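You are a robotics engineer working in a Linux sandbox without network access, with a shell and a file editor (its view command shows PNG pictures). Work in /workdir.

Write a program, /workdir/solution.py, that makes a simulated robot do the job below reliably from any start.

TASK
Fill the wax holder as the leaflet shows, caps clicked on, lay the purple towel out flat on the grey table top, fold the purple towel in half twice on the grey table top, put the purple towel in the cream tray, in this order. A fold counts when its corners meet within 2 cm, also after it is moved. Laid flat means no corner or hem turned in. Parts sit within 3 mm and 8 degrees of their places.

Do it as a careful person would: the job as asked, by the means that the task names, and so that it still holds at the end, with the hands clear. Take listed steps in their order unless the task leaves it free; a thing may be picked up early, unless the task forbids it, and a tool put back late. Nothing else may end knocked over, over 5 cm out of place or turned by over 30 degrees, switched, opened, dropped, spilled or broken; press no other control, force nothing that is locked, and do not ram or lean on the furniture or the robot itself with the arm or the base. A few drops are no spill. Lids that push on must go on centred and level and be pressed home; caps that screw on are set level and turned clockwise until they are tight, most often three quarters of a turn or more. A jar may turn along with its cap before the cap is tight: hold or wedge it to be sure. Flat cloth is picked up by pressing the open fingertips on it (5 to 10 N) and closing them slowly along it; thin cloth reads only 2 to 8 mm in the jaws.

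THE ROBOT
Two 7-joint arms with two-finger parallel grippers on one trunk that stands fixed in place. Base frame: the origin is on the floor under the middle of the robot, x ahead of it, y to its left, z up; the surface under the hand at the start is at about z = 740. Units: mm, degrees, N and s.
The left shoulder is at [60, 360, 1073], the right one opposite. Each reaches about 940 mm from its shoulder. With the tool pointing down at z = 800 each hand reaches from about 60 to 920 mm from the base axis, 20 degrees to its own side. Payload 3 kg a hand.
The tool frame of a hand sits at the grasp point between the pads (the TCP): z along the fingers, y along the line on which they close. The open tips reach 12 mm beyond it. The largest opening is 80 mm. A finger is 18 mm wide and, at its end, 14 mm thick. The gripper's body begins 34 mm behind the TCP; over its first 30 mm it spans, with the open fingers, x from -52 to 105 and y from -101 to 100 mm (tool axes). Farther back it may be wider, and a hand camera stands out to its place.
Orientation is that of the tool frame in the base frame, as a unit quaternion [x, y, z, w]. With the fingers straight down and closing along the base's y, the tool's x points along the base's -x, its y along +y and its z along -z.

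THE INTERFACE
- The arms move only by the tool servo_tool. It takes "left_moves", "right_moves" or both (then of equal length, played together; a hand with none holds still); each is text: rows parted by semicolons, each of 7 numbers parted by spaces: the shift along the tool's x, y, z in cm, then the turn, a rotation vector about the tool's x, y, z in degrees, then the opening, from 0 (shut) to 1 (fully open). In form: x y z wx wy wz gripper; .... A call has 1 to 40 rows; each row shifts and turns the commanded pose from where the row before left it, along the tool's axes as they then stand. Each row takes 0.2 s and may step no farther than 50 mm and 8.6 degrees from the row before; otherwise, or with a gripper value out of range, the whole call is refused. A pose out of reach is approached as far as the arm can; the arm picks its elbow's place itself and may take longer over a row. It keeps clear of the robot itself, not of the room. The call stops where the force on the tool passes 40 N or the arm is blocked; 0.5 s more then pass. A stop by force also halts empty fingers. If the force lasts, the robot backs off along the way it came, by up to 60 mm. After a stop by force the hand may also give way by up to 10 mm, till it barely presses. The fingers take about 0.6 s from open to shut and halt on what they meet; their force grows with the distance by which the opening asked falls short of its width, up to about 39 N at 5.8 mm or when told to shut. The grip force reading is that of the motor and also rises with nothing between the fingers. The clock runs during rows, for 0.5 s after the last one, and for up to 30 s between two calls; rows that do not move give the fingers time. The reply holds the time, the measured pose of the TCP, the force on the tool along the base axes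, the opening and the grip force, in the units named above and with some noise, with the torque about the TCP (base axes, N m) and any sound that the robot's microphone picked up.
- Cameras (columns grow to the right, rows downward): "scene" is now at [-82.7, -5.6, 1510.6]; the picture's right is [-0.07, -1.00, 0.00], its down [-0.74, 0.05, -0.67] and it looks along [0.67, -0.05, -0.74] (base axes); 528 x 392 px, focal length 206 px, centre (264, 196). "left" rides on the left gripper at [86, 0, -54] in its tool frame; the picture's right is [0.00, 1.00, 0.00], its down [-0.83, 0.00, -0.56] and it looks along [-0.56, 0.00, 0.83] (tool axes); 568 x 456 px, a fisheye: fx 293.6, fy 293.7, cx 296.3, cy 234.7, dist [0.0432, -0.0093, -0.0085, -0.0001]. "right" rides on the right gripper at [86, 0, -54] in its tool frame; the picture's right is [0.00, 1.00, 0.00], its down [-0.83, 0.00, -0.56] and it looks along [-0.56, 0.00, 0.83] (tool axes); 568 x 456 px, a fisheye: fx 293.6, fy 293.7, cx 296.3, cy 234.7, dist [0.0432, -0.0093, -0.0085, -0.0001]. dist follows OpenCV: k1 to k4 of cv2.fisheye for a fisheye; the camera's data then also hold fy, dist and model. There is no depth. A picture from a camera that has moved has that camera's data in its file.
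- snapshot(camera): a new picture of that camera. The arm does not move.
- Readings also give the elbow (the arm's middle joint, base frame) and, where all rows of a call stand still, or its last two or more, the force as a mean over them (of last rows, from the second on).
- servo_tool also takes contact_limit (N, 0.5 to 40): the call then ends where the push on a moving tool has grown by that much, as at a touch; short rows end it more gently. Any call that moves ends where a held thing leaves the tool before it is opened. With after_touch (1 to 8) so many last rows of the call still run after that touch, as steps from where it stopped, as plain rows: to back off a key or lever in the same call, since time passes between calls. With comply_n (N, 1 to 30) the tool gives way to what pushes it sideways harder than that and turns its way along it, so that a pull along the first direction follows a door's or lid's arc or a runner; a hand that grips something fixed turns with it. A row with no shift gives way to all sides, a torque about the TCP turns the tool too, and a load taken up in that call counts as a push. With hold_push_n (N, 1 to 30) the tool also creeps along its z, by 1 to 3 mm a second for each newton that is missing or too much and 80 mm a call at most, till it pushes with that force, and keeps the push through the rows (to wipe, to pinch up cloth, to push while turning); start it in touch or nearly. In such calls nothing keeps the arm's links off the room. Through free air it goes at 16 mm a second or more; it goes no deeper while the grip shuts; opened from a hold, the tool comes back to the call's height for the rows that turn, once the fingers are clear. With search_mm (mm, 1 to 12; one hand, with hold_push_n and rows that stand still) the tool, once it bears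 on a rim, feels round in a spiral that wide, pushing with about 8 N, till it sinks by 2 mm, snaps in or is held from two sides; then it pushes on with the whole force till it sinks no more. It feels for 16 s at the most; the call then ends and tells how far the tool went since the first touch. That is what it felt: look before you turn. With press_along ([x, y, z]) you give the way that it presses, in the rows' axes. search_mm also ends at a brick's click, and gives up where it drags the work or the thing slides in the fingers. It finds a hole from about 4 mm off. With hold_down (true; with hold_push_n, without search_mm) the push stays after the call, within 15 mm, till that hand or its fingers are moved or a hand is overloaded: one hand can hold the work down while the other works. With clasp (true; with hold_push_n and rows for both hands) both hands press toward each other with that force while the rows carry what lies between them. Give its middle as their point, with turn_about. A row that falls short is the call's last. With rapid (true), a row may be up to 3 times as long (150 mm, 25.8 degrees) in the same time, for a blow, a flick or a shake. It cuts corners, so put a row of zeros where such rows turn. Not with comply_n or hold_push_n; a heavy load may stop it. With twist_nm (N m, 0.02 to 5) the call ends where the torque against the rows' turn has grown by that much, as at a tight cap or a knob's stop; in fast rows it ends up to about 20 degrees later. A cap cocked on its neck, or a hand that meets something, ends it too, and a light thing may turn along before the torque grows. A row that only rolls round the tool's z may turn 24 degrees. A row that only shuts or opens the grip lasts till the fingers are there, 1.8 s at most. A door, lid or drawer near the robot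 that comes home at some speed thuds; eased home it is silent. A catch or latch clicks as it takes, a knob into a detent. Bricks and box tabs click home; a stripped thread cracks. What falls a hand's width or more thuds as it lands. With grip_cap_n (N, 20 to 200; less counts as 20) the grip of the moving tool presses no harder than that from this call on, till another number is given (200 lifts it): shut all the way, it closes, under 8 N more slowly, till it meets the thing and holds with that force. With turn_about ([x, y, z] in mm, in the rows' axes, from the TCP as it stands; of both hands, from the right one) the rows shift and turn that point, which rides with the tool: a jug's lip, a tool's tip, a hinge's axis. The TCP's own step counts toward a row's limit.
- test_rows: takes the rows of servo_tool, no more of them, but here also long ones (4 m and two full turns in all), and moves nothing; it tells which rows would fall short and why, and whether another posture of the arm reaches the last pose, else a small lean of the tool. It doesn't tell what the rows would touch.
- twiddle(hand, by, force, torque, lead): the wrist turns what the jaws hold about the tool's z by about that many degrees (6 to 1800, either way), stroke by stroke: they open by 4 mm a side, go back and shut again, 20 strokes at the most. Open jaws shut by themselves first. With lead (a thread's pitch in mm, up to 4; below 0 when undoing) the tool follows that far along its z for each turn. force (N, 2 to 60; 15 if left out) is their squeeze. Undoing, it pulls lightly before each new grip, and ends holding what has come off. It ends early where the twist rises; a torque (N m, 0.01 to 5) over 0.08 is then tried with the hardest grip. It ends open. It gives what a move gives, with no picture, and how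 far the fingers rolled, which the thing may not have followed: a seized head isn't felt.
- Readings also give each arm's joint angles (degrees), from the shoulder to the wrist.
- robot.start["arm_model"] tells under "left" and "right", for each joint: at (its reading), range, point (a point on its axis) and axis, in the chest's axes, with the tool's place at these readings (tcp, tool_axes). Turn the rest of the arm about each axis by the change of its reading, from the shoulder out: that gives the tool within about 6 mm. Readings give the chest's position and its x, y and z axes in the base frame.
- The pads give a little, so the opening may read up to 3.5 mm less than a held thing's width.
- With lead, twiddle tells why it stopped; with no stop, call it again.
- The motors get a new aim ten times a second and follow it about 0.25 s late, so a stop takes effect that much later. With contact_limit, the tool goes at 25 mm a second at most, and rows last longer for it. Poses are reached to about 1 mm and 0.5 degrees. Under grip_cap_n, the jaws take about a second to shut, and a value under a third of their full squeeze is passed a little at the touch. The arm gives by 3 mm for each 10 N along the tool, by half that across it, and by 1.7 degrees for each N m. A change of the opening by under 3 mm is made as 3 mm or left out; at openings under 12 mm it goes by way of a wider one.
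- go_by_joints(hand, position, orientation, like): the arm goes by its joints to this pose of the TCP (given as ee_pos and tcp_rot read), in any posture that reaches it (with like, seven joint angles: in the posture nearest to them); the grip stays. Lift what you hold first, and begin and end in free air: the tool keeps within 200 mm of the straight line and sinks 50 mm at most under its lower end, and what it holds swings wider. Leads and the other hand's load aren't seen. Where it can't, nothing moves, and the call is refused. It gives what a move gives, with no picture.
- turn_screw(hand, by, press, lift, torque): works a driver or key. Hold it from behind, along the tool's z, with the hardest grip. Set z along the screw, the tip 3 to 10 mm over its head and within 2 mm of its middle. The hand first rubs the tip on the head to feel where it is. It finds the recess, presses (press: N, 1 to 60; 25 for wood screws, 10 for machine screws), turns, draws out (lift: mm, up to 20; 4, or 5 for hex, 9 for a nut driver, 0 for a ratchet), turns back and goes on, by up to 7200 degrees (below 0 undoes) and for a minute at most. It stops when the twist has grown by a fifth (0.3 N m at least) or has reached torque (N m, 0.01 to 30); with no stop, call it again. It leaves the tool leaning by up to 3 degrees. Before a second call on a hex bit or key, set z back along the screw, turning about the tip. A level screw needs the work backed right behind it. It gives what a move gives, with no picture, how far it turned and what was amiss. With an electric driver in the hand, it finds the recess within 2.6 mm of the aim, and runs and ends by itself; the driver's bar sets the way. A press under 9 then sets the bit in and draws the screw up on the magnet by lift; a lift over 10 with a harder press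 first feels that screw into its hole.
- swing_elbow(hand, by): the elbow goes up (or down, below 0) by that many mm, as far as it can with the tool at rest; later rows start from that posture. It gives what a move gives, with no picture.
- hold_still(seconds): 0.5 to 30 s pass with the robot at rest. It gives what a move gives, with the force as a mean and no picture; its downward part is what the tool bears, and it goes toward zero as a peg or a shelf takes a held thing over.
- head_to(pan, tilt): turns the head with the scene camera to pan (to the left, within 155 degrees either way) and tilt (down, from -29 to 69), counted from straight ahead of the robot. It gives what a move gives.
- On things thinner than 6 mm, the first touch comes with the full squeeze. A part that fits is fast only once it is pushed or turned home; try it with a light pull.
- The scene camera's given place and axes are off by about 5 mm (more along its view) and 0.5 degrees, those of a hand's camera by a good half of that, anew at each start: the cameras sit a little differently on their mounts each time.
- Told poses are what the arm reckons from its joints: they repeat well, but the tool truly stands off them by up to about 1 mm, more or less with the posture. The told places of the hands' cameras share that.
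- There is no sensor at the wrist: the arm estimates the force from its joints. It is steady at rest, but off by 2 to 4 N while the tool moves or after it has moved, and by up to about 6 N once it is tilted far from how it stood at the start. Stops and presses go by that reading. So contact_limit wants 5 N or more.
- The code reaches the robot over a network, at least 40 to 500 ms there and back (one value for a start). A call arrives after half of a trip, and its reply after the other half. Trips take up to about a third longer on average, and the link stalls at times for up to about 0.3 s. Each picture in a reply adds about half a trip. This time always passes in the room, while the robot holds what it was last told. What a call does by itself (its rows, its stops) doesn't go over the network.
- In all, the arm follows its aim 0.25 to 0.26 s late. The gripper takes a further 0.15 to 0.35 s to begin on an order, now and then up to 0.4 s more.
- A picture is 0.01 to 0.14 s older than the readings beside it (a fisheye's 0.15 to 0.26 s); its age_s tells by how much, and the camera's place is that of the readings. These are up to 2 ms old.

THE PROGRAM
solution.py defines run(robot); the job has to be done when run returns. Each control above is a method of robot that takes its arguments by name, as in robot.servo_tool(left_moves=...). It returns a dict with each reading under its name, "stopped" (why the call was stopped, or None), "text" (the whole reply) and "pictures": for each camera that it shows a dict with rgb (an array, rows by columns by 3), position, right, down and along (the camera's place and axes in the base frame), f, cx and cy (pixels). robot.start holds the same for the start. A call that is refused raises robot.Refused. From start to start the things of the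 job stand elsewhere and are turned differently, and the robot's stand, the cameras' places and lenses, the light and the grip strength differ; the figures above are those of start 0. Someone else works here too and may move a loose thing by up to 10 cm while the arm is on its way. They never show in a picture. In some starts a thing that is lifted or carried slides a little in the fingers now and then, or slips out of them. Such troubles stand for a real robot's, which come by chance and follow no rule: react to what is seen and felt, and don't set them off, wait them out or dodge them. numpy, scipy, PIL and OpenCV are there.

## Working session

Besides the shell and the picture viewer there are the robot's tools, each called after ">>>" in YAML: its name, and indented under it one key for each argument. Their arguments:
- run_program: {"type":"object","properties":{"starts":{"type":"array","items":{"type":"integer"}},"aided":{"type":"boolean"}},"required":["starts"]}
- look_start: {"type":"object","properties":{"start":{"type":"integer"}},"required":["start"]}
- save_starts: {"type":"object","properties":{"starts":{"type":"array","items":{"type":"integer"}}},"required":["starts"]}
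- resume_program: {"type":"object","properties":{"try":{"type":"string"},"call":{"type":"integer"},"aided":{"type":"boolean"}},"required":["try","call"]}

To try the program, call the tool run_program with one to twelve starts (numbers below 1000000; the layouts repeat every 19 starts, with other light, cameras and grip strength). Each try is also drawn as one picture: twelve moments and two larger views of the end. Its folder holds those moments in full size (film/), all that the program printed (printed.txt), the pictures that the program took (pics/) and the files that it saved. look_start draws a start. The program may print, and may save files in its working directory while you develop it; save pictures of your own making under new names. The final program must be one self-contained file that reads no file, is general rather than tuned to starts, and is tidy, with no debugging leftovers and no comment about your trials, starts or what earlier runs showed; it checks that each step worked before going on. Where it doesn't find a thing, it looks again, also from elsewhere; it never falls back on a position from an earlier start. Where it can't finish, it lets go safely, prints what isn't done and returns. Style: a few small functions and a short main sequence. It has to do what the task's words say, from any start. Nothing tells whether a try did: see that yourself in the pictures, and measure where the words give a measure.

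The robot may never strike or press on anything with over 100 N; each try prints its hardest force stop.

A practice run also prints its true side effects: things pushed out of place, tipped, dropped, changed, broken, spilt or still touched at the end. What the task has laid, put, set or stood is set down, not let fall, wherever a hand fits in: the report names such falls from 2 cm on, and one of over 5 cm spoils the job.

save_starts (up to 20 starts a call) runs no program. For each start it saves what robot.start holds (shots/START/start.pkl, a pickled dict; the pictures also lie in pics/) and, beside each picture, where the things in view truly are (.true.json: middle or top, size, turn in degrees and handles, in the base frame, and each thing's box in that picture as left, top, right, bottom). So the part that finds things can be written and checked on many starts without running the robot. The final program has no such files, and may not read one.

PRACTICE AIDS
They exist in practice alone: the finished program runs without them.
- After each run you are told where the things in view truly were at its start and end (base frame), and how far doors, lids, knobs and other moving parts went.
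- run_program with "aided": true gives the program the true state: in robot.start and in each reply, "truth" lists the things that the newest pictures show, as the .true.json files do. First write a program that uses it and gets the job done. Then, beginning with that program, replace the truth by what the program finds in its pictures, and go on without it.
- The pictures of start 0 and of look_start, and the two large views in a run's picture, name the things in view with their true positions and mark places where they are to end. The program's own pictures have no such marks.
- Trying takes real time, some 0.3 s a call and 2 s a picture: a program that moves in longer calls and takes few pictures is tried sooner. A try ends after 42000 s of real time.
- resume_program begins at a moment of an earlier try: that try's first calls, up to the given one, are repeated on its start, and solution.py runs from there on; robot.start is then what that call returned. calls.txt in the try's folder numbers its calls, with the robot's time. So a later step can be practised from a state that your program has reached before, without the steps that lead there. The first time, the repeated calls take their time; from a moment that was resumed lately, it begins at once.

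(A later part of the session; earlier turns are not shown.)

```bash
cd /workdir; wc -l src/*.py; cat src/f_wfold.py
```

```text
  247 src/a_core.py
  122 src/b_things.py
  267 src/c_vision.py
  133 src/d_plan.py
  480 src/e_holder.py
   91 src/f_sight.py
  331 src/f_towel.py
  244 src/f_wfold.py
   30 src/g_main.py
 1945 total


# ---------------------------------------------------------------- folding

# How to fold: the layers taken, the grip (from the hem, from the sides, opening), the arc, and the size it leaves.
# The hands stop short by what their jaws have gathered, which for a pinch shows in the length that is drawn taut.
# The first fold ends a little aside, since in the second the inner layer has the shorter way round.
# The second is gripped well in from the first crease, whose open end could catch on a fingertip.
Fold = namedtuple("Fold", "layers inside insets opening rise end_height gathered aside size")
FIRST_FOLD = Fold(1, 15, (30, 30), 50, 105, 778, lambda taut: 0.9 * (427 - taut), -12, (298, 207))
SECOND_FOLD = Fold(2, 44, (26, 46), 56, 55, 792, lambda taut: 44, 0, (207, 149))
LAYER, PRESSED_LAYER = 5.0, 3.5
SQUEEZED = (137, 193)  # from a wall to the fingertips that push the folded towel against it


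def hem_poses(corners, ahead, offset, insets, z):
    """The poses of both hands at the left and right corner of a hem."""
    turn = about("z", heading(ahead))
    return {hand: Pose(at(corner, z) + turn.apply([offset[0], offset[1] - side * inset, 0]), turn * facing(-90 * side, 3))
            for (hand, side), corner, inset in zip(SIDE.items(), corners, insets)}


def corners_below(bench, layers):
    """The towel's corners, each as the hand on its side sees it."""
    left, right = (corners_in(towel_outline([bench.rig.look(hand)], bench.towel, layers * LAYER)) for hand in SIDE)
    return np.array([left[0], right[1], right[2], left[3]])


def astride(pin, inward, opening, layers):
    """The way that has the inner fingertip at a place on the folded towel and the outer one on the table beside it."""
    lean = Rotation.from_rotvec(np.arcsin(layers * PRESSED_LAYER / (max(opening, 34) + 14)) * np.cross(inward, UP))
    tip = at(pin.pos, pin.pos[2] + layers * PRESSED_LAYER)
    return Way(tip + lean.apply(12 * UP - max(opening, 16) / 2 * inward), lean * pin.rot, opening)


def scoop(rig, pins, inward, opening, layers):
    """Pin the towel with one finger and gather its edge with the other; tell whether all hands hold all layers."""
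    def stances(openings, lift=0):
        return {hand: [astride(pin.raised(lift), inward, one, layers) for one in openings] for hand, pin in pins.items()}

    if not rig.move(stances([opening], 25)):
        raise Surprise("the towel's edge can't be reached")
    rig.move(stances([opening]), step=5, contact_limit=10)
    rig.stay(pins, rows=4, hold_push_n=9)
    pins = {hand: pins[hand].raised(rig.pos(hand)[2] - way.pos[2]) for hand, (way,) in stances([opening]).items()}
    rig.move(stances([*range(opening - 4, 19, -4), 0]), hold_push_n=9)
    rig.stay(pins, 0)
    return min(map(rig.width, pins)) > 2 + 1.8 * layers


def grip_hem(bench, near, ahead, how, opening):
    """Pinch a single hem or scoop up a double one at its near corners; tell whether both hands hold it."""
    tools = hem_poses(near, ahead, (how.inside, 0), how.insets, PINCH_LEVEL if how.layers == 1 else TABLE)
    if how.layers == 1:
        return pinch(bench, tools, opening)
    if scoop(bench.rig, tools, at(ahead, 0), opening, how.layers):
        return True
    release(bench, SIDE, opening)


def take_hem(bench, outline, how):
    """Take the near hem at both ends, with a close look before each try; return the towel's corners."""
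    for opening in how.opening + 4 * np.arange(4):
        corners = corners_in(outline)
        above = hem_poses(corners[:2], ahead_of(corners), (15, 0), how.insets, 880)
        bench.rig.move({hand: [Way(*tool, opening)] for hand, tool in above.items()})
        near = corners_below(bench, how.layers)[:2]
        if np.allclose(near, corners[:2], atol=15) and grip_hem(bench, near, ahead_of(corners), how, opening):
            return corners
        outline = overlook(bench, how.layers * LAYER)
    raise Surprise("the towel's hem can't be taken")


def swing_over(bench, starts, far_corners, how, arc):
    """Carry the hem along a part of an arc to the far corners, given in shares of its length and its height."""
    ahead = unit(far_corners[0] - far_corners[1])[::-1] * [1, -1]
    short = [how.gathered((corner - starts[hand].pos[:2]) @ ahead) - SIDE[hand] * how.aside / 3
             for hand, corner in zip(SIDE, far_corners)]
    ends = hem_poses(far_corners - np.outer(short, ahead), ahead, (0, how.aside), how.insets, how.end_height)
    ways = {hand: [] for hand in SIDE}
    for hand, (share, height) in product(SIDE, arc):
        start, end = starts[hand], ends[hand]
        pos = start.pos + share * (end.pos - start.pos) + height * how.rise * UP
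        turn = Rotation.from_rotvec(share * (end.rot * start.rot.inv()).as_rotvec())
        ways[hand].append(Way(*leaning(hand, pos, turn * start.rot)))
    if not carry(bench, ways, step=20):
        raise Surprise("the hem can't be carried over")


def lay_hem(bench, hands, onward):
    """Press the held edge down and open the jaws, the trailing finger at rest on the towel, for it to fall flat."""
    rig = bench.rig
    rig.stay(hands, rows=5, hold_push_n=6)
    stops = [(opening, 0) for opening in (26, 37, 48, 59, 70, 70, 70, 70)] + [(70, 90)]
    rig.move({hand: [Way(rig.pos(hand) + at((opening - rig.width(hand)) / 2 * onward, lift), opening=opening)
                     for opening, lift in stops] for hand in hands}, step=15)


def is_folded(outline, how):
    """Whether an outline has the size that a true fold leaves, and is about as full."""
    sides = np.sort(sides_of(corners_in(outline)))
    return area_of(outline) > 0.46 / how.layers and np.allclose(sides, sorted(how.size * 2), atol=14)


def fold(bench, outline, how):
    """Fold the near hem onto the far one; return the new outline."""
    rig, corners = bench.rig, take_hem(bench, outline, how)
    ahead, (far, y) = ahead_of(corners), corners[2:].mean(0)
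    back = max(30, far - min(745, far_limit(bench, y) + 35)) * ahead
    starts = hem_poses([rig.pos(hand)[:2] - back for hand in SIDE], ahead, (0, 0), (0, 0), 776)
    carry(bench, {hand: [Way(*leaning(hand, *start))] for hand, start in starts.items()})
    starts = {hand: Pose(rig.pos(hand), start.rot) for hand, start in starts.items()}
    expected = corners - back
    swing_over(bench, starts, expected[:1:-1], how, [(0.15, 0.55), (0.35, 1), (0.62, 0.85)])
    seen = corners_below(bench, how.layers)
    if not np.allclose(seen[2:], expected[2:], atol=35):
        raise Surprise("the towel's far hem has moved")
    swing_over(bench, starts, seen[:1:-1], how, [(0.88, 0.12), (1, 0)])
    lay_hem(bench, SIDE, ahead)
    bench.towel = seen[2:].mean(0) - ahead * how.size[1] / 2
    outline = overlook(bench, 2 * how.layers * LAYER)
    if not is_folded(outline, how):
        raise Surprise("the fold's corners don't meet")
    return outline


def spin(bench, outline):
    """Press on the folded towel with the open right hand and turn it, its open edge to the left; return its outline."""
    corners, (x, y) = corners_in(outline), bench.place
    start = Pose(at(corners.mean(0), PINCH_LEVEL + 7), facing(heading(ahead_of(corners))))
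    right, left = lane_of(bench)
    roomy = np.array([x + 170, max(y, right + 187)])
    bench.towel = np.array([max(roomy[0], min(590, far_limit(bench, y) - 135)), min(roomy[1], left - 215)])
    bench.use("right")
    slide(bench, {"right": start}, {"right": [Way(roomy, start.rot), Way(roomy, facing(108)), Way(bench.towel, facing(95))]})
    bench.park("right")
    outline = overlook(bench, 2 * LAYER)
    if not np.allclose(sides_of(corners_in(outline)), FIRST_FOLD.size[::-1] * 2, atol=25):
        raise Surprise("the folded towel did not turn")
    return outline


def see_stack(bench):
    """Look down on the twice folded towel; return its outline."""
    view = bench.look_from(leaning("right", at(bench.towel, 960), facing(90, -20)))
    outline = towel_outline([view], bench.towel, 4 * LAYER)
    bench.towel = outline.mean(0)
    return outline


def square_up(bench, outline, axis, wall):
    """Push the towel by its fold against a wall of the tray, which evens up the layers; return its outline."""
    rig, frame, toward, points = bench.rig, tray_frame(bench), np.eye(2)[axis], from_tray(bench, outline)
    start = np.where(toward, points.min(0) - 14, points.mean(0) + 8)
    rot = leaning("right", frame.apply(at(start, 20)), frame.rot * facing(180 - 90 * axis), 30).rot
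    tips = (frame.rot.inv() * rot).apply(corners_of(fingers(0)[:1]))
    low, inside = 3 + TRAY_FLOOR * (wall > 0) - tips[:, 2].min(), 4 - wall - tips[:, axis].min()
    start[axis] = max(start[axis], inside) if wall > 0 else start[axis]
    end = np.where(toward, wall - SQUEEZED[axis], start)

    def ways(*stops):
        return {"right": [Way(frame.apply(at(*stop)), rot, 80 - 20 * axis) for stop in stops]}

    if rig.move(ways((start, 110), (start, 50))):
        rig.move(ways((start, low)), step=5, contact_limit=6)
        if rig.pos("right")[2] < TABLE + low + 12:
            rig.move(ways((end, low)), step=5, contact_limit=10)
            rig.move(ways((end - 25 * toward, low + 1)), step=8)
    rig.move({"right": [Way(at(rig.pos("right"), 850))]}, step=15)
    return see_stack(bench)


def turn_to_tray(bench, outline):
    """Slide the twice folded towel beside the tray, its open side toward it; return its outline."""
    corners, frame = corners_in(outline), tray_frame(bench)
    start = Pose(at(corners.mean(0), PINCH_LEVEL + 14), facing(heading(ahead_of(corners)) + 90))
    beside = frame.apply([-TRAY_HALF[0] - 140, 0, 0])
    clear = np.array([beside[0], max(beside[1], start.pos[1])])
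    slide(bench, {"right": start}, {"right": [Way(clear, start.rot), Way(beside, frame.rot * facing(90))]})
    bench.towel = beside[:2]
    return see_stack(bench)


def draw_flat(bench):
    """Open the right hand with its outer finger at rest, so that the inner one draws the gathered edge flat."""
    rig = bench.rig
    rig.stay(["right"], rows=4, hold_push_n=5)
    ways = [Way(rig.tool("right").apply([0, by, 0]), opening=min(80, 20 + 2 * by)) for by in range(2, 37, 2)]
    rig.move({"right": ways}, hold_push_n=5)
    rig.move({"right": [Way(rig.pos("right") + 90 * UP)]}, step=15)


def gather(bench, outline):
    """Take the folded towel by its hems with the right hand; tell whether all layers are held."""
    rig, corners = bench.rig, corners_in(outline)
    turn = about("z", heading(ahead_of(corners)))
    rig.move({"right": [Way(at(corners[2], 895) + turn.apply([-36, 48, 0]), turn * facing(90), 80)]})
    corner = corners_in(towel_outline([rig.look("right")], bench.towel, 3 * LAYER))[2]
    if not np.allclose(corner, corners[2], atol=15):
        return False
    if scoop(rig, {"right": Pose(at(corner, TABLE) + turn.apply([-76, 48, 0]), turn * facing(90))}, -turn.apply(AHEAD), 80, 4):
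        return True
    rig.move({"right": [Way(rig.pos("right") + 8 * UP, turn * facing(90))]})
    draw_flat(bench)


def lay_in_tray(bench):
    """Lift the gathered towel and trail it into the tray."""
    frame, start = tray_frame(bench), bench.rig.pos("right")
    lift = [Way(at(start - inward * AHEAD, z)) for inward, z in ((5, 805), (60, 905), (120, 990))]
    lay = [Way(*leaning("right", at(frame.apply([40, 105 - inward, 0]), z), frame.rot * facing(180)))
           for inward, z in ((170, 990), (170, 905), (110, 850), (50, 805), (0, 776))]
    carry(bench, {"right": lift + lay}, turn=6)
    draw_flat(bench)
    bench.towel = bench.tray.pos[:2]


def put_in_tray(bench, outline):
    find_tray(bench)
    outline = square_up(bench, turn_to_tray(bench, outline), 0, -TRAY_HALF[0])
    for _ in range(3):
        if gather(bench, outline):
            lay_in_tray(bench)
        outline = see_stack(bench)
        if not is_folded(outline, SECOND_FOLD):
            raise Surprise("the towel has come unfolded")
        if within_rim(bench, outline).min() > -3:
            for axis in (1, 0):
                outline = square_up(bench, outline, axis, TRAY_HALF[axis] - 3)
            return
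    raise Surprise("the towel is not in the tray")


def put_towel_away(bench):
    bench.towel = bench.cloth[:, :2].mean(0)
    bench.cloth = bench.cloth[:0]
    bench.place = towel_place(bench)
    for _ in range(3):
        with looking_again():
            outline = fold(bench, lay_flat(bench), FIRST_FOLD)
            outline = fold(bench, spin(bench, outline), SECOND_FOLD)
            return put_in_tray(bench, outline)
        lay_down(bench)
    raise Failed("the towel is not folded and in the tray")
```

```bash
cd /workdir; cat src/a_core.py; cat src/g_main.py
```

```text
"""Fill the wax holder, then lay the towel flat, fold it twice and put it in the tray.

Lengths are in mm and angles in degrees, in the robot's base frame.
"""
from collections import namedtuple
from contextlib import contextmanager
from functools import lru_cache
from itertools import product

import cv2
import numpy as np
from scipy import ndimage
from scipy.spatial import cKDTree
from scipy.spatial.transform import Rotation

TABLE = 740.0
TABLE_SIZE = np.array([730.0, 1380.0])
ABOVE_PARTS = 884.0
HIGH = 1060.0  # the fingers clear all that stands on the table
UP = np.array([0.0, 0.0, 1.0])
DOWN = Rotation.from_quat([0, 1, 0, 0])
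SIDE = {"left": 1, "right": -1}
OTHER = {"left": "right", "right": "left"}
SHOULDER = {hand: np.array([60.0, 360.0 * side, 1073.0]) for hand, side in SIDE.items()}
PLAIN_POSTURE = [0, 0, 0, 130, 0, 55, 0]
WRIST_RADIUS = 78.0
LEAST_REACH = 222.0  # from the shoulder to the wrist, with the elbow all but fully bent


class Failed(Exception):
    """A step that could not be done."""


class Surprise(Exception):
    """Something is not as it was last seen; a fresh look may put it right."""


@contextmanager
def looking_again():
    """Give up the steps in hand at a surprise, and say why."""
    try:
        yield
    except Surprise as surprise:
        print("looking again:", surprise)


# ---------------------------------------------------------------- geometry

def about(axis, angle):
    return Rotation.from_euler(axis, angle, degrees=True)


def facing(yaw=0.0, tilt=0.0, roll=0.0):
    """Fingers down and turned by yaw; tilt swings them away from the camera, roll to the tool's y."""
    return about("z", yaw) * DOWN * about("y", -tilt) * about("x", -roll)


def unit(v):
    return np.asarray(v, float) / (np.linalg.norm(v) + 1e-12)


def at(xy, z):
    return np.array([xy[0], xy[1], z], float)


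def heading(v):
    return np.degrees(np.arctan2(v[1], v[0]))


def wrap(angle, period=360.0):
    return (angle + period / 2) % period - period / 2


class Pose(namedtuple("Pose", "pos rot")):
    """A frame: where its origin is and how it is turned."""

    def __mul__(self, other):
        return Pose(self.apply(other.pos), self.rot * other.rot)

    def apply(self, points):
        return self.pos + np.asarray(points, float) @ self.rot.as_matrix().T

    def inv(self):
        return Pose(-self.rot.inv().apply(self.pos), self.rot.inv())

    def raised(self, by):
        return Pose(self.pos + by * UP, self.rot)

    def near(self, other, distance, angle):
        return (np.linalg.norm(self.pos - other.pos) < distance
                and np.degrees((self.rot.inv() * other.rot).magnitude()) < angle)

    def tilt(self):
        return np.degrees(np.arccos(np.clip(self.rot.apply(UP)[2], -1, 1)))


def standing(x, y, yaw=0.0, z=TABLE):
    return Pose(np.array([x, y, z], float), about("z", yaw))


def lying(pose):
    return bool(45 < pose.tilt() < 135)


def nudge(change):
    """The frame for a shift in mm and a turn in degrees."""
    return Pose(np.array(change[:3], float), Rotation.from_rotvec(change[3:], degrees=True))


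def lean_and_yaw(hand, pos, rot):
    """Split an orientation into a lean and the yaw that lies within the wrist's range."""
    axis = rot.apply(UP)
    lean = np.cross(-UP, axis)
    lean *= np.arctan2(np.linalg.norm(lean), -axis[2]) / (np.linalg.norm(lean) + 1e-12)
    yaw = heading((Rotation.from_rotvec(-lean) * rot).apply([-1, 0, 0]))
    middle = heading(pos - SHOULDER[hand]) - 45 * SIDE[hand]
    return lean, middle + wrap(yaw - middle)


# ---------------------------------------------------------------- arms

Way = namedtuple("Way", "pos rot opening", defaults=(None, None, None))


def wrist_of(hand, tool):
    """Where the wrist is for a pose of the tool, counted from the shoulder."""
    axis, offset = tool.rot.apply(UP), tool.pos - SHOULDER[hand]
    return offset - 207 * axis - 88 * unit(np.cross(axis, np.cross(UP, offset)))


def uncramped(hand, way):
    """A way, shifted away from the shoulder if the elbow can't bend enough for it."""
    wrist = wrist_of(hand, way)
    short = np.sqrt(max(0, LEAST_REACH ** 2 - wrist[2] ** 2)) - np.linalg.norm(wrist[:2])
    return way._replace(pos=way.pos + max(0, short) * unit(at(wrist, 0)))


def path(hand, start, ways, step, turn, least_rows=1):
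    """Poses, one for each row, that lead from the start through the ways."""
    poses = [start]
    for way in ways:
        last = poses[-1]
        way = Way(*(old if new is None else new for old, new in zip(last, way)))
        lean, yaw = lean_and_yaw(hand, last.pos, last.rot)
        to_lean, to_yaw = lean_and_yaw(hand, way.pos, way.rot)
        angle = abs(to_yaw - yaw) + np.degrees(np.linalg.norm(to_lean - lean))
        rows = int(np.ceil(max(np.linalg.norm(way.pos - last.pos) / step, angle / turn, least_rows)))
        for s in np.arange(1, rows + 1) / rows:
            rot = Rotation.from_rotvec(lean + s * (to_lean - lean)) * facing(yaw + s * (to_yaw - yaw))
            poses.append(Way(last.pos + s * (way.pos - last.pos), rot, way.opening))
    return poses[1:]


class Rig:
    """The robot, with its latest readings and the corrections for its hand cameras."""

    def __init__(self, robot):
        self.robot = robot
        self.now = robot.start
        self.opening = {hand: self.width(hand) for hand in SIDE}
        self.mount = {hand: np.zeros(6) for hand in SIDE}

    def pos(self, hand):
        return np.array(self.now[hand + "_ee_pos"], float)

    def rot(self, hand):
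        return Rotation.from_quat(self.now[hand + "_tcp_rot"])

    def width(self, hand):
        return self.now[hand + "_grip_width"]

    def holds(self, hand):
        """Whether the jaws were told to shut and have something between them."""
        return self.opening[hand] == 0 and 0.8 < self.width(hand) < 50

    def tool(self, hand):
        return Pose(self.pos(hand), self.rot(hand))

    def heard(self, sound):
        return any(line.startswith("heard") and sound in line for line in self.now["text"].splitlines())

    def wait(self, seconds):
        self.now = self.robot.hold_still(seconds=seconds)

    def look(self, hand):
        self.wait(0.5)
        picture = self.robot.snapshot(camera=hand)["pictures"][hand]
        return View(picture, self.tool(hand), self.width(hand), self.mount[hand])

    def paths(self, ways, step, turn):
        """For each hand the poses that lead through its ways; the hands arrive at each way together."""
        poses = {hand: [Way(*self.tool(hand), self.opening[hand])] for hand in ways}
        for stops in zip(*ways.values()):
            rows = max(len(path(hand, poses[hand][-1], [stop], step, turn)) for hand, stop in zip(ways, stops))
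            for hand, stop in zip(ways, stops):
                poses[hand] += path(hand, poses[hand][-1], [stop], step, turn, rows)
        return {hand: [uncramped(hand, pose) for pose in poses[hand][1:]] for hand in ways}

    def rows(self, hand, poses):
        pos, rot, rows = self.pos(hand), self.rot(hand), []
        for pose in poses:
            shift = rot.inv().apply(pose.pos - pos) / 10
            turn = (rot.inv() * pose.rot).as_rotvec(degrees=True)
            rows.append(" ".join("%.4f" % v for v in (*shift, *turn, np.clip(pose.opening / 80, 0, 1))))
            pos, rot = pose.pos, pose.rot
        return "; ".join(rows)

    def move(self, ways, step=34, turn=8, **limits):
        """Play the ways of one or both hands; tell whether all of them were reached."""
        goals = self.paths(ways, step, turn)
        for first in range(0, max(map(len, goals.values())), 40):
            part = {hand: poses[first:first + 40] for hand, poses in goals.items()}
            self.now = self.robot.servo_tool(
                **{hand + "_moves": self.rows(hand, part[hand]) for hand in part}, **limits)
            self.opening.update({hand: part[hand][-1].opening for hand in part})
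            if self.now["stopped"] or not all(self.tool(hand).near(part[hand][-1], 8, 4) for hand in part):
                return False
        return True

    def stay(self, hands, opening=None, rows=1, **limits):
        """Rows that stand still, to work the jaws or to press."""
        for hand in hands:
            self.opening[hand] = self.opening[hand] if opening is None else opening
        self.now = self.robot.servo_tool(**{
            hand + "_moves": "; ".join(["0 0 0 0 0 0 %.4f" % min(self.opening[hand] / 80, 1)] * rows)
            for hand in hands}, **limits)
        return not self.now["stopped"]

    def can(self, hand, ways):
        """Whether the arm could follow the ways from its present posture."""
        rows = self.rows(hand, self.paths({hand: ways}, 400, 90)[hand])
        try:
            return "fall short" not in self.robot.test_rows(**{hand + "_moves": rows})["text"]
        except self.robot.Refused:
            return False

    def wound(self, hand, allowed=30):
        """Whether the elbow has wandered far from its plain posture, or the wrist has turned over."""
        joints = self.now[hand + "_joint angles"]
        return abs(joints[2]) > allowed or abs(joints[4]) > 100

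    def unwind(self, hand):
        try:
            self.now = self.robot.go_by_joints(hand=hand, position=self.pos(hand).tolist(), like=PLAIN_POSTURE,
                                               orientation=self.rot(hand).as_quat().tolist())
        except self.robot.Refused:
            pass


# ---------------------------------------------------------------- the job

def leave(bench):
    """Put down what is still held and take both hands clear."""
    with looking_again():
        if bench.hold:
            bench.use(bench.hold.hand)
            for spot in free_spots(bench, bench.hold.part, bench.hand)[:1]:
                set_on_table(bench, Pose(at(spot, TABLE), bench.tool().rot))
        lay_down(bench)
        for hand in SIDE:
            bench.park(hand)


def run(robot):
    bench = Bench(Rig(robot))
    to_do = ["fill the wax holder", "lay out and fold the towel and put it in the tray"]
    try:
        survey(bench, calibrate=True)
        calibrate_right(bench)
        find_tray(bench)
        fill_holder(bench)
        del to_do[0]
        put_towel_away(bench)
        print("done")
    except (Failed, Surprise) as trouble:
        print("%s; not done: %s" % (trouble, "; ".join(to_do)))
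    leave(bench)
```

```bash
cd /workdir; cat src/f_towel.py; cat src/f_sight.py
```

```text
# ---------------------------------------------------------------- handling the towel

AHEAD, ACROSS = np.eye(3)[:2]
PINCH_LEVEL = TABLE + 15
TRAY_HALF, TRAY_FLOOR = (117.5, 137.5), 4
# The course that lays the hanging towel toward the robot: how far ahead of the near hem's place, and how high.
COURSE = [(440, 1180), (440, 1155), (300, 1050), (185, 950), (97, 850), (60, 795), (40, 768)]
Corner = namedtuple("Corner", "hand tip hem")


def leaning(hand, pos, rot, most=55):
    """A pose of the tool, leant ahead or back as little as lets the arm reach it with ease."""
    poses = [(abs(angle), Pose(pos, about("y", angle) * rot)) for angle in sorted(range(-most, most + 1, 5), key=abs)]
    return min(poses, key=lambda pose: 1.5 * pose[0] + strain(hand, pose[1]))[1]


def lane_of(bench):
    """The right and left bounds of the free stretch of table between the tray and the holder."""
    return bench.tray.apply(TRAY.skin)[:, 1].max(), bench.holder.apply(HOLDER.skin)[:, 1].min()


def tray_frame(bench):
    """The tray's frame, with x to the right, where the folded towel's open side goes, and y ahead, where its hems go."""
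    return bench.tray * standing(0, 0, -90, 0)


def from_tray(bench, points):
    return tray_frame(bench).inv().apply(np.insert(points, 2, TABLE, axis=1))[:, :2]


def within_rim(bench, points):
    """How far points lie inside the tray's rim."""
    return (TRAY_HALF - abs(from_tray(bench, points))).min(1)


def leaflet_foot(bench, y):
    """How far ahead the towel can lie at a place in the lane."""
    ends = bench.leaflet.apply(LEAFLET.solids[0].corners[[2, 1]])
    return np.interp([y - TOWEL_WIDTH / 2, y + TOWEL_WIDTH / 2], ends[:, 1], ends[:, 0]).min()


def far_limit(bench, y):
    """How far ahead the upright hands can work at a place in the lane."""
    return min(745, leaflet_foot(bench, y) - 105)


def towel_place(bench):
    """Where the middle of the flat towel's near hem is to lie, for the hands to work on it most easily."""
    right, left = lane_of(bench)
    spaces, options = [bench.space(hand=hand) for hand in SIDE], []
    for y in np.arange(right + 155, max(left - 150, right + 160), 8):
        x, far = min(max(bench.corner[0] + 20, 300), leaflet_foot(bench, y) - TOWEL_LENGTH - 3), far_limit(bench, y)
        costs = [space.cost(Pose(np.array([ahead, y + side * 125, z]), facing(-90 * side)), 50)
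                 for space, side in zip(spaces, SIDE.values())
                 for ahead, z in ((x + 15, 760), (x + 60, 795), (x + 100, 850), (far - 90, 850), (far - 35, 772))]
        options.append((np.minimum(costs, 200).sum() + abs(y) / 5 + max(0, right + 195 - y), x, y))
    return np.array(min(options)[1:])


def carry(bench, ways, **limits):
    """Move hands that hold the towel."""
    arrived = bench.rig.move(ways, **{"step": 18, **limits})
    if not all(bench.rig.holds(hand) for hand in ways):
        raise Surprise("the towel slipped out")
    return arrived


def look_down(bench):
    """The views of both hands from above the towel."""
    rig, above = bench.rig, at(np.clip(bench.towel, [400, -330], [720, 250]), 1000)

    def hover():
        rig.move({hand: [Way(at(rig.pos(hand), max(rig.pos(hand)[2], 950))),
                         Way(*leaning(hand, above + 110 * side * ACROSS, facing(-90 * side, -10)), 80)]
                  for hand, side in SIDE.items()})

    hover()
    for hand in SIDE:
        if rig.wound(hand, 70):
            bench.park(hand)
            hover()
    return [rig.look(hand) for hand in SIDE]


def overlook(bench, height=4):
    """Find the towel's outline at a height above the table."""
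    for _ in range(3):
        middle, bench.views = bench.towel, look_down(bench)
        outline = towel_outline(bench.views, middle, height)
        bench.towel = (outline.min(0) + outline.max(0)) / 2
        if np.linalg.norm(bench.towel - middle) < 70:
            break
    return outline


def release(bench, hands, opening, onward=np.zeros(3)):
    """Open the jaws, the trailing finger at rest, and leave upward, brushing the hem onward."""
    rig = bench.rig
    stops = np.add([(0, 0), (0, 0), (0, 0), (0, 12), (40, 20), (40, 85)], [opening / 2, 0])
    rig.move({hand: [Way(*leaning(hand, rig.pos(hand) + by * onward + lift * UP, rig.rot(hand), 20 * (lift > 0)), opening)
                     for by, lift in stops] for hand in hands}, step=20)


def slide(bench, starts, ways):
    """Press on the cloth with the open fingertips and slide it over the table."""
    rig, hands = bench.rig, list(starts)
    if rig.move({hand: [Way(*start.raised(130), 80), Way(*start.raised(20))] for hand, start in starts.items()}):
        rig.move({hand: [Way(*start)] for hand, start in starts.items()}, step=5, contact_limit=6)
        rig.stay(hands, rows=4, hold_push_n=4)
        rig.move({hand: [Way(at(way.pos, rig.pos(hand)[2]), way.rot) for way in ways[hand]] for hand in hands},
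                 step=12, turn=6, hold_push_n=4)
        release(bench, hands, 80)


def pinch(bench, tools, opening, outward=None):
    """Press the open fingertips on the cloth and shut them along it; tell whether all hands hold it.

    Where a finger comes to stand on a heap, the hand leans till the outward one is down on the table.
    """
    rig, hands = bench.rig, list(tools)
    if not rig.move({hand: [Way(*tool.raised(70), opening), Way(*tool.raised(30))] for hand, tool in tools.items()}):
        return False
    rig.move({hand: [Way(*tool)] for hand, tool in tools.items()}, step=5, contact_limit=10)
    rig.stay(hands, rows=4, hold_push_n=7)
    for hand, tool in tools.items():
        heap = min(18, rig.pos(hand)[2] - tool.pos[2])
        if outward is not None and heap > 3:
            lean = np.degrees((heap + 2) / opening) * np.sign(tool.rot.apply(ACROSS)[:2] @ outward)
            rig.move({hand: [Way(rig.pos(hand) - 0.3 * heap * UP, tool.rot * about("x", lean))]}, turn=4)
            rig.stay([hand], rows=4, hold_push_n=7)
    rig.stay(hands, 0, hold_push_n=7)
    rig.move({hand: [Way(at(tool.pos, rig.pos(hand)[2] + 22))] for hand, tool in tools.items()}, step=10)
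    rig.stay(hands, 0)
    if all(map(rig.holds, hands)):
        return True
    release(bench, hands, opening)


def corner_pinch(tip, turn, tilt):
    """The pose of the tool at a corner, turned from its bisector toward one of the hems."""
    inward = heading(tip.outward) + 180
    return Pose(at(tip.point, PINCH_LEVEL) + about("z", inward + turn / 4).apply([29, 0, 0]), facing(inward + turn, tilt))


def corner_pinches(bench, hand, tip, hem):
    """Turns and tilts with which a hand can take a corner, the best first; hem is 1 or -1 for the hem to close across."""
    space, options = bench.space(hand=hand), []
    for turn, tilt in product((-60, -45, -30, 30, 45, 60), range(-30, 41, 10)):
        cost = space.cost(corner_pinch(tip, turn, tilt).raised(4), 60)
        options.append((cost + abs(tilt) + 2 * min(abs(turn + 45 * hem), 50), turn, tilt))
    return ranked(options)


def choose_corners(bench, outline, tried):
    """The likeliest two corners of a short hem, the far one first; failing that, one corner to draw the towel out by.

    What was tried before on a towel that lay much the same way counts for less.
    """
    options, corners = [], {hand: [] for hand in SIDE}
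    for tip in tips_of(outline):
        doubt = tip.doubt + 16 * bulk_at(bench.views, tip) + 30 * (tip.point[0] < bench.corner[0])
        for hand, hem in product(SIDE, (1, -1)):
            for cost, _, _ in corner_pinches(bench, hand, tip, hem)[:1]:
                corners[hand].append((doubt + cost / 12, Corner(hand, tip, hem)))
                options.append((doubt + cost / 12 + 65, [Corner(hand, tip, hem)]))
    for (one, left), (other, right) in product(*corners.values()):
        length, span = left.hem * (right.tip.index - left.tip.index) % len(outline), left.tip.point - right.tip.point
        if left.hem != right.hem and np.linalg.norm(span) > 170 and span[1] > -0.2 * abs(span[0]):
            misfit = max((length - 295) / 5, (275 - length) / 8, 0)
            options.append((one + other + misfit + 4 * right.hem, [left, right][::1 if span[0] > 0 else -1]))

    def mark(chosen):
        return np.r_[np.mean([corner.tip.point for corner in chosen], axis=0), 100 * len(chosen), 1000 * area_of(outline)]

    options = [(cost + 30 * sum(np.allclose(mark(chosen), old, atol=40) for old in tried), chosen) for cost, chosen in options]
    if not options:
        raise Surprise("the towel can't be reached")
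    tried.append(mark(ranked(options)[0][1]))
    return ranked(options)[0][1]


def approach(rig, hand, tool):
    return [Way(at(rig.pos(hand), 915)), Way(at(tool.pos, 915), tool.rot, 52), Way(at(tool.pos, 840)), Way(*tool)]


def clear_pinch(bench, hand, tip, hem, among):
    """The first of the best pinches at a corner that the arm reaches, with room to spare beside the other arm."""
    rig = bench.rig
    spare = 25 * rig.holds(OTHER[hand]) * SIDE[OTHER[hand]] * ACROSS
    for _, *grip in corner_pinches(bench, hand, tip, hem)[:among]:
        tool = corner_pinch(tip, *grip)
        if rig.can(hand, approach(rig, hand, Pose(tool.pos + spare, tool.rot))):
            return grip


def take_corner(bench, hand, tip, hem):
    """Pinch a corner, with a fresh close look before each try."""
    rig = bench.rig
    for opening in (52, 58, 46):
        grip = clear_pinch(bench, hand, tip, hem, 15)
        if grip is None or not rig.move({hand: approach(rig, hand, corner_pinch(tip, *grip))[:-1]}):
            break
        tips = tips_of(towel_outline([rig.look(hand)], tip.point, 6))
        again = min(tips, key=lambda one: one.doubt + np.linalg.norm(one.point - tip.point) / 2, default=None)
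        if again is None or np.linalg.norm(again.point - tip.point) > 55:
            break
        tip, swing = again, wrap(heading(again.outward) - heading(tip.outward))
        tool = corner_pinch(tip, grip[0] - swing + np.clip(swing, -15, 15), grip[1])
        if gap(fingers(opening), tool.inv().apply(bench.space(hand=hand).obstacles)) < 3:
            break
        if pinch(bench, {hand: tool}, opening, tip.outward):
            return
    raise Surprise("the towel's corner can't be taken")


def make_room(bench, corner):
    """Swing and lean the hand that holds one corner aside, as far as the other hand needs for the next."""
    hand, pivot = OTHER[corner.hand], at(corner.tip.point, 805)
    needed = corner_pinch(corner.tip, *corner_pinches(bench, *corner)[0][1:])
    hem, space = 0.95 * (at(bench.rig.pos(hand), 805) - pivot), bench.space(hand=hand)
    for swing in (0, 15, 30, 50, 75):
        swung, options = about("z", np.clip(wrap(90 * SIDE[hand] - heading(hem)), -swing, swing)).apply(hem), []
        for twist, lean in product((-25, 0, 25), (0, 12, 24)):
            aside = leaning(hand, pivot + swung, about("x", -lean * SIDE[hand]) * facing(heading(-swung) + twist), 20)
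            room = min(gap(BODY, needed.raised(by).inv().apply(aside.apply(HAND.skin))) for by in (0, 80, 160))
            options.append((space.cost(aside, 20) + abs(lean - min(swing, 24)) / 2 + 3 * max(0, 45 - room), aside))
        for cost, aside in ranked(options)[:1]:
            if cost < 60 + swing and carry(bench, {hand: [Way(*aside)]}) and clear_pinch(bench, *corner, 3):
                return


def take_corners(bench, corners):
    bench.park(OTHER[corners[0].hand])
    take_corner(bench, *corners[0])
    for corner in corners[1:]:
        make_room(bench, corner)
        take_corner(bench, *corner)


def take_off_tray(bench, outline):
    """Pinch a towel that has come to lie on the tray, well away from the rim."""
    contour = outline.astype(np.float32)
    spots = bench.towel + np.mgrid[-150:151:15, -150:151:15].reshape(2, -1).T
    inside = np.array([cv2.pointPolygonTest(contour, tuple(spot), True) for spot in spots])
    spot = spots[np.argmax(np.minimum(inside, abs(within_rim(bench, spots)) - 45))]
    bench.use("right")
    tool = Pose(at(spot, PINCH_LEVEL + 4), facing(90))
    if bench.rig.move({"right": approach(bench.rig, "right", tool)[:-1]}):
        pinch(bench, {"right": tool}, 60)


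def draw_nearer(bench, outline):
    """Slide a spread towel whose best corners lie too far ahead toward the robot; tell whether that was needed."""
    corners = corners_in(outline)
    near_flaw, _, far_flaw, _ = abs(sides_of(corners) - TOWEL_WIDTH) + [
        doubt_at(outline, corners[i]) + doubt_at(outline, corners[i - 3]) for i in range(4)]
    y = corners[2:, 1].mean()
    by = corners[2:, 0].max() - far_limit(bench, y) - 35
    if by < 15 or far_flaw > min(45, near_flaw - 15) or area_of(outline) < 0.6:
        return False
    starts = {hand: Pose(np.array([far_limit(bench, y) - 5, y + 85 * side, PINCH_LEVEL]), facing(-90 * side))
              for hand, side in SIDE.items()}
    slide(bench, starts, {hand: [Way(start.pos - by * AHEAD)] for hand, start in starts.items()})
    return True


def abreast(hands, x, y, z, span):
    """Ways that hold the towel's corners side by side, with the jaws across the hem, as far ahead as they reach."""
    ways = {hand: Way(*leaning(hand, np.array([x, y + SIDE[hand] * span / 2, z]), facing(-90 * SIDE[hand])))
            for hand in hands}
    if x > 700 and max(strain(hand, way) for hand, way in ways.items()) > 28:
        return abreast(hands, x - 10, y, z, span)
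    return ways


def in_step(stops):
    """Each hand's ways, from a list of stops for the hands together."""
    return {hand: [stop[hand] for stop in stops] for hand in stops[0]}


def hang(bench, hands):
    """Lift the held corners till the towel hangs, and stretch the hem between them; return the hands' span."""
    rig, y, span = bench.rig, bench.place[1], 190 * (len(hands) - 1)
    x = np.clip(bench.place[0] + 200, 500, 620)
    lifted, ends = {hand: Way(at(rig.pos(hand), 900), rig.rot(hand)) for hand in hands}, abreast(hands, x, y, 1180, span)
    half = {hand: path(hand, lifted[hand], [ends[hand]], np.inf, np.inf, 2)[0] for hand in hands}
    middle = np.mean([way.pos for way in half.values()], axis=0)
    half = {hand: Way(middle + max(span / 2, np.linalg.norm(way.pos - middle)) * unit(way.pos - middle), way.rot)
            for hand, way in half.items()}
    close = np.linalg.norm(lifted[hands[0]].pos - lifted[hands[-1]].pos) < span - 20
    if carry(bench, in_step([lifted, half]), **{"contact_limit": 15} if close else {}) and carry(bench, in_step([ends])) and span:
        carry(bench, in_step([abreast(hands, x, y, 1180, 290)]), step=2, contact_limit=5)
        span = rig.pos("left")[1] - rig.pos("right")[1] - 6
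    return span


def lay_down(bench):
    """Lay what the hands hold of the towel at its place, drawing it toward the robot."""
    for _ in SIDE:
        hands = [hand for hand in SIDE if bench.rig.holds(hand)]
        if not hands:
            return
        x, y = bench.place
        with looking_again():
            if len(hands) == 1:
                bench.park(OTHER[hands[0]])
            span = hang(bench, hands)
            stops = [abreast(hands, min(x + ahead, 945 if span else 860), y, z, span) for ahead, z in COURSE]
            if not (carry(bench, in_step(stops), step=15) or carry(bench, in_step(stops[-3:]))):
                carry(bench, {hand: [Way(at(bench.rig.pos(hand), 790))] for hand in hands})
            release(bench, hands, 26, -AHEAD)
            bench.towel = np.array([x + TOWEL_LENGTH / 2, y])


def lay_flat(bench):
    """Lay the towel out, again if need be, till it is flat; return its outline."""
    tried = []
    for _ in range(22):
        with looking_again():
            outline = overlook(bench)
            if lies_flat(outline):
                return outline
            if within_rim(bench, outline).max() > 12:
                take_off_tray(bench, outline)
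            else:
                outline = overlook(bench) if draw_nearer(bench, outline) else outline
                take_corners(bench, choose_corners(bench, outline, tried))
        lay_down(bench)
    raise Failed("the towel does not lie flat")


# ---------------------------------------------------------------- seeing the towel

TOWEL_LENGTH, TOWEL_WIDTH = 409.0, 296.0
Tip = namedtuple("Tip", "doubt index point outward")


def towel_outline(views, middle, height):
    """The towel's outline at a height above the table, counter-clockwise, a point for each millimetre."""
    grid = middle + 1.5 * np.stack(np.mgrid[-260:260, -260:260], -1)
    cloth = np.full(grid.shape[:2], 2.0)
    for view in views:
        pixels, seen = view.level_plane(grid, height)
        cloth = np.where(seen, np.minimum(cloth, sample(view.likeness("purple"), pixels)), cloth)
    points = largest_patch(ndimage.binary_closing((cloth > 0.5) & (cloth < 2), iterations=2), grid)
    if len(points) < 100:
        raise Surprise("the towel is not in view")
    points = ndimage.gaussian_filter1d(points, 1.2, axis=0, mode="wrap")
    points = points[::int(np.sign(cv2.contourArea(points.astype(np.float32), oriented=True)))]
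    run = np.r_[0, np.cumsum(np.linalg.norm(np.diff(points, axis=0), axis=1))]
    return np.stack([np.interp(np.arange(run[-1] + 1), run, column) for column in points.T], 1)


def tip_at(outline, index):
    """Judge a point of an outline as a corner of the towel: two straight hems that meet about square."""
    hems = [np.take(outline, index + way * np.arange(6, 40), 0, mode="wrap") - outline[index] for way in (1, -1)]
    doubt, runs = 0, []
    for hem in hems:
        run = unit(hem[17:].mean(0) - hem[:17].mean(0))
        aside = hem @ [run[1], -run[0]]
        doubt, runs = doubt + 4 * aside.std() + 2 * abs(aside.mean()), runs + [run]
    angle = (heading(runs[1]) - heading(runs[0])) % 360
    return Tip(doubt + max(0.6 * (angle - 90), 0.2 * (85 - angle), 0), index, outline[index], -unit(runs[0] + runs[1]))


def tips_of(outline):
    """The places where an outline may show a corner of the towel."""
    tips = [tip_at(outline, index) for index in range(len(outline))]
    doubts = np.array([tip.doubt for tip in tips])
    return [tips[i] for i in np.flatnonzero(doubts == ndimage.minimum_filter1d(doubts, 51, mode="wrap")) if doubts[i] < 50]


def bulk_at(views, tip):
    """How much the cloth at a tip stands up from the table, as a fold does and a corner doesn't."""
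    inward = [about("z", turn).apply(at(-tip.outward, 0))[:2] for turn in (-20, 0, 20)]
    spots = np.concatenate([tip.point + depth * np.array(inward) for depth in range(8, 33, 6)])
    high, low = ([view.project(np.insert(spots, 2, TABLE + height, axis=1)) for view in views] for height in (35, 5))
    filled = np.min([sample(view.likeness("purple"), pixels) for view, pixels in zip(views, high)], axis=0)
    shades = [np.log(sample(view.soft, pixels).sum(1) + 1) for view, pixels in zip(views, low)]
    return filled.mean() + 1.5 * (shades[0] - shades[-1]).std()


def corners_in(outline):
    """Where the edges of about a rectangle meet: near left, near right, far right, far left.

    The edges are read a little way from the corners, which may be bent up.
    """
    turn, corners = about("z", wrap(cv2.minAreaRect(outline.astype(np.float32))[2], 90)).as_matrix()[:2, :2], []
    for signs in ([-1, 1], [-1, -1], [1, -1], [1, 1]):
        points = outline @ turn * signs
        tip = points[points.sum(1).argmax()]
        on_edge = (tip - points < 20) & (abs(tip - points - 38) < 14)[:, ::-1]
        corner = [np.median([tip[axis], *points[on_edge[:, axis], axis]]) for axis in (0, 1)]
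        corners.append(turn @ np.multiply(corner, signs))
    return np.array(corners)


def sides_of(corners):
    """The lengths of the near, right, far and left sides."""
    return np.linalg.norm(np.roll(corners, -1, 0) - corners, axis=1)


def ahead_of(corners):
    return unit(corners[2:].sum(0) - corners[:2].sum(0))


def doubt_at(outline, point):
    return tip_at(outline, np.linalg.norm(outline - point, axis=1).argmin()).doubt


def area_of(outline):
    """The share of the whole towel that an outline takes in."""
    return cv2.contourArea(outline.astype(np.float32)) / TOWEL_LENGTH / TOWEL_WIDTH


def lies_flat(outline):
    """Whether an outline is that of the whole towel, long side ahead, with no corner or hem turned in."""
    corners = corners_in(outline)
    return (area_of(outline) > 0.975 and max(doubt_at(outline, corner) for corner in corners) < 25
            and np.allclose(sides_of(corners), [TOWEL_WIDTH - 2, TOWEL_LENGTH + 3] * 2, atol=17))
```

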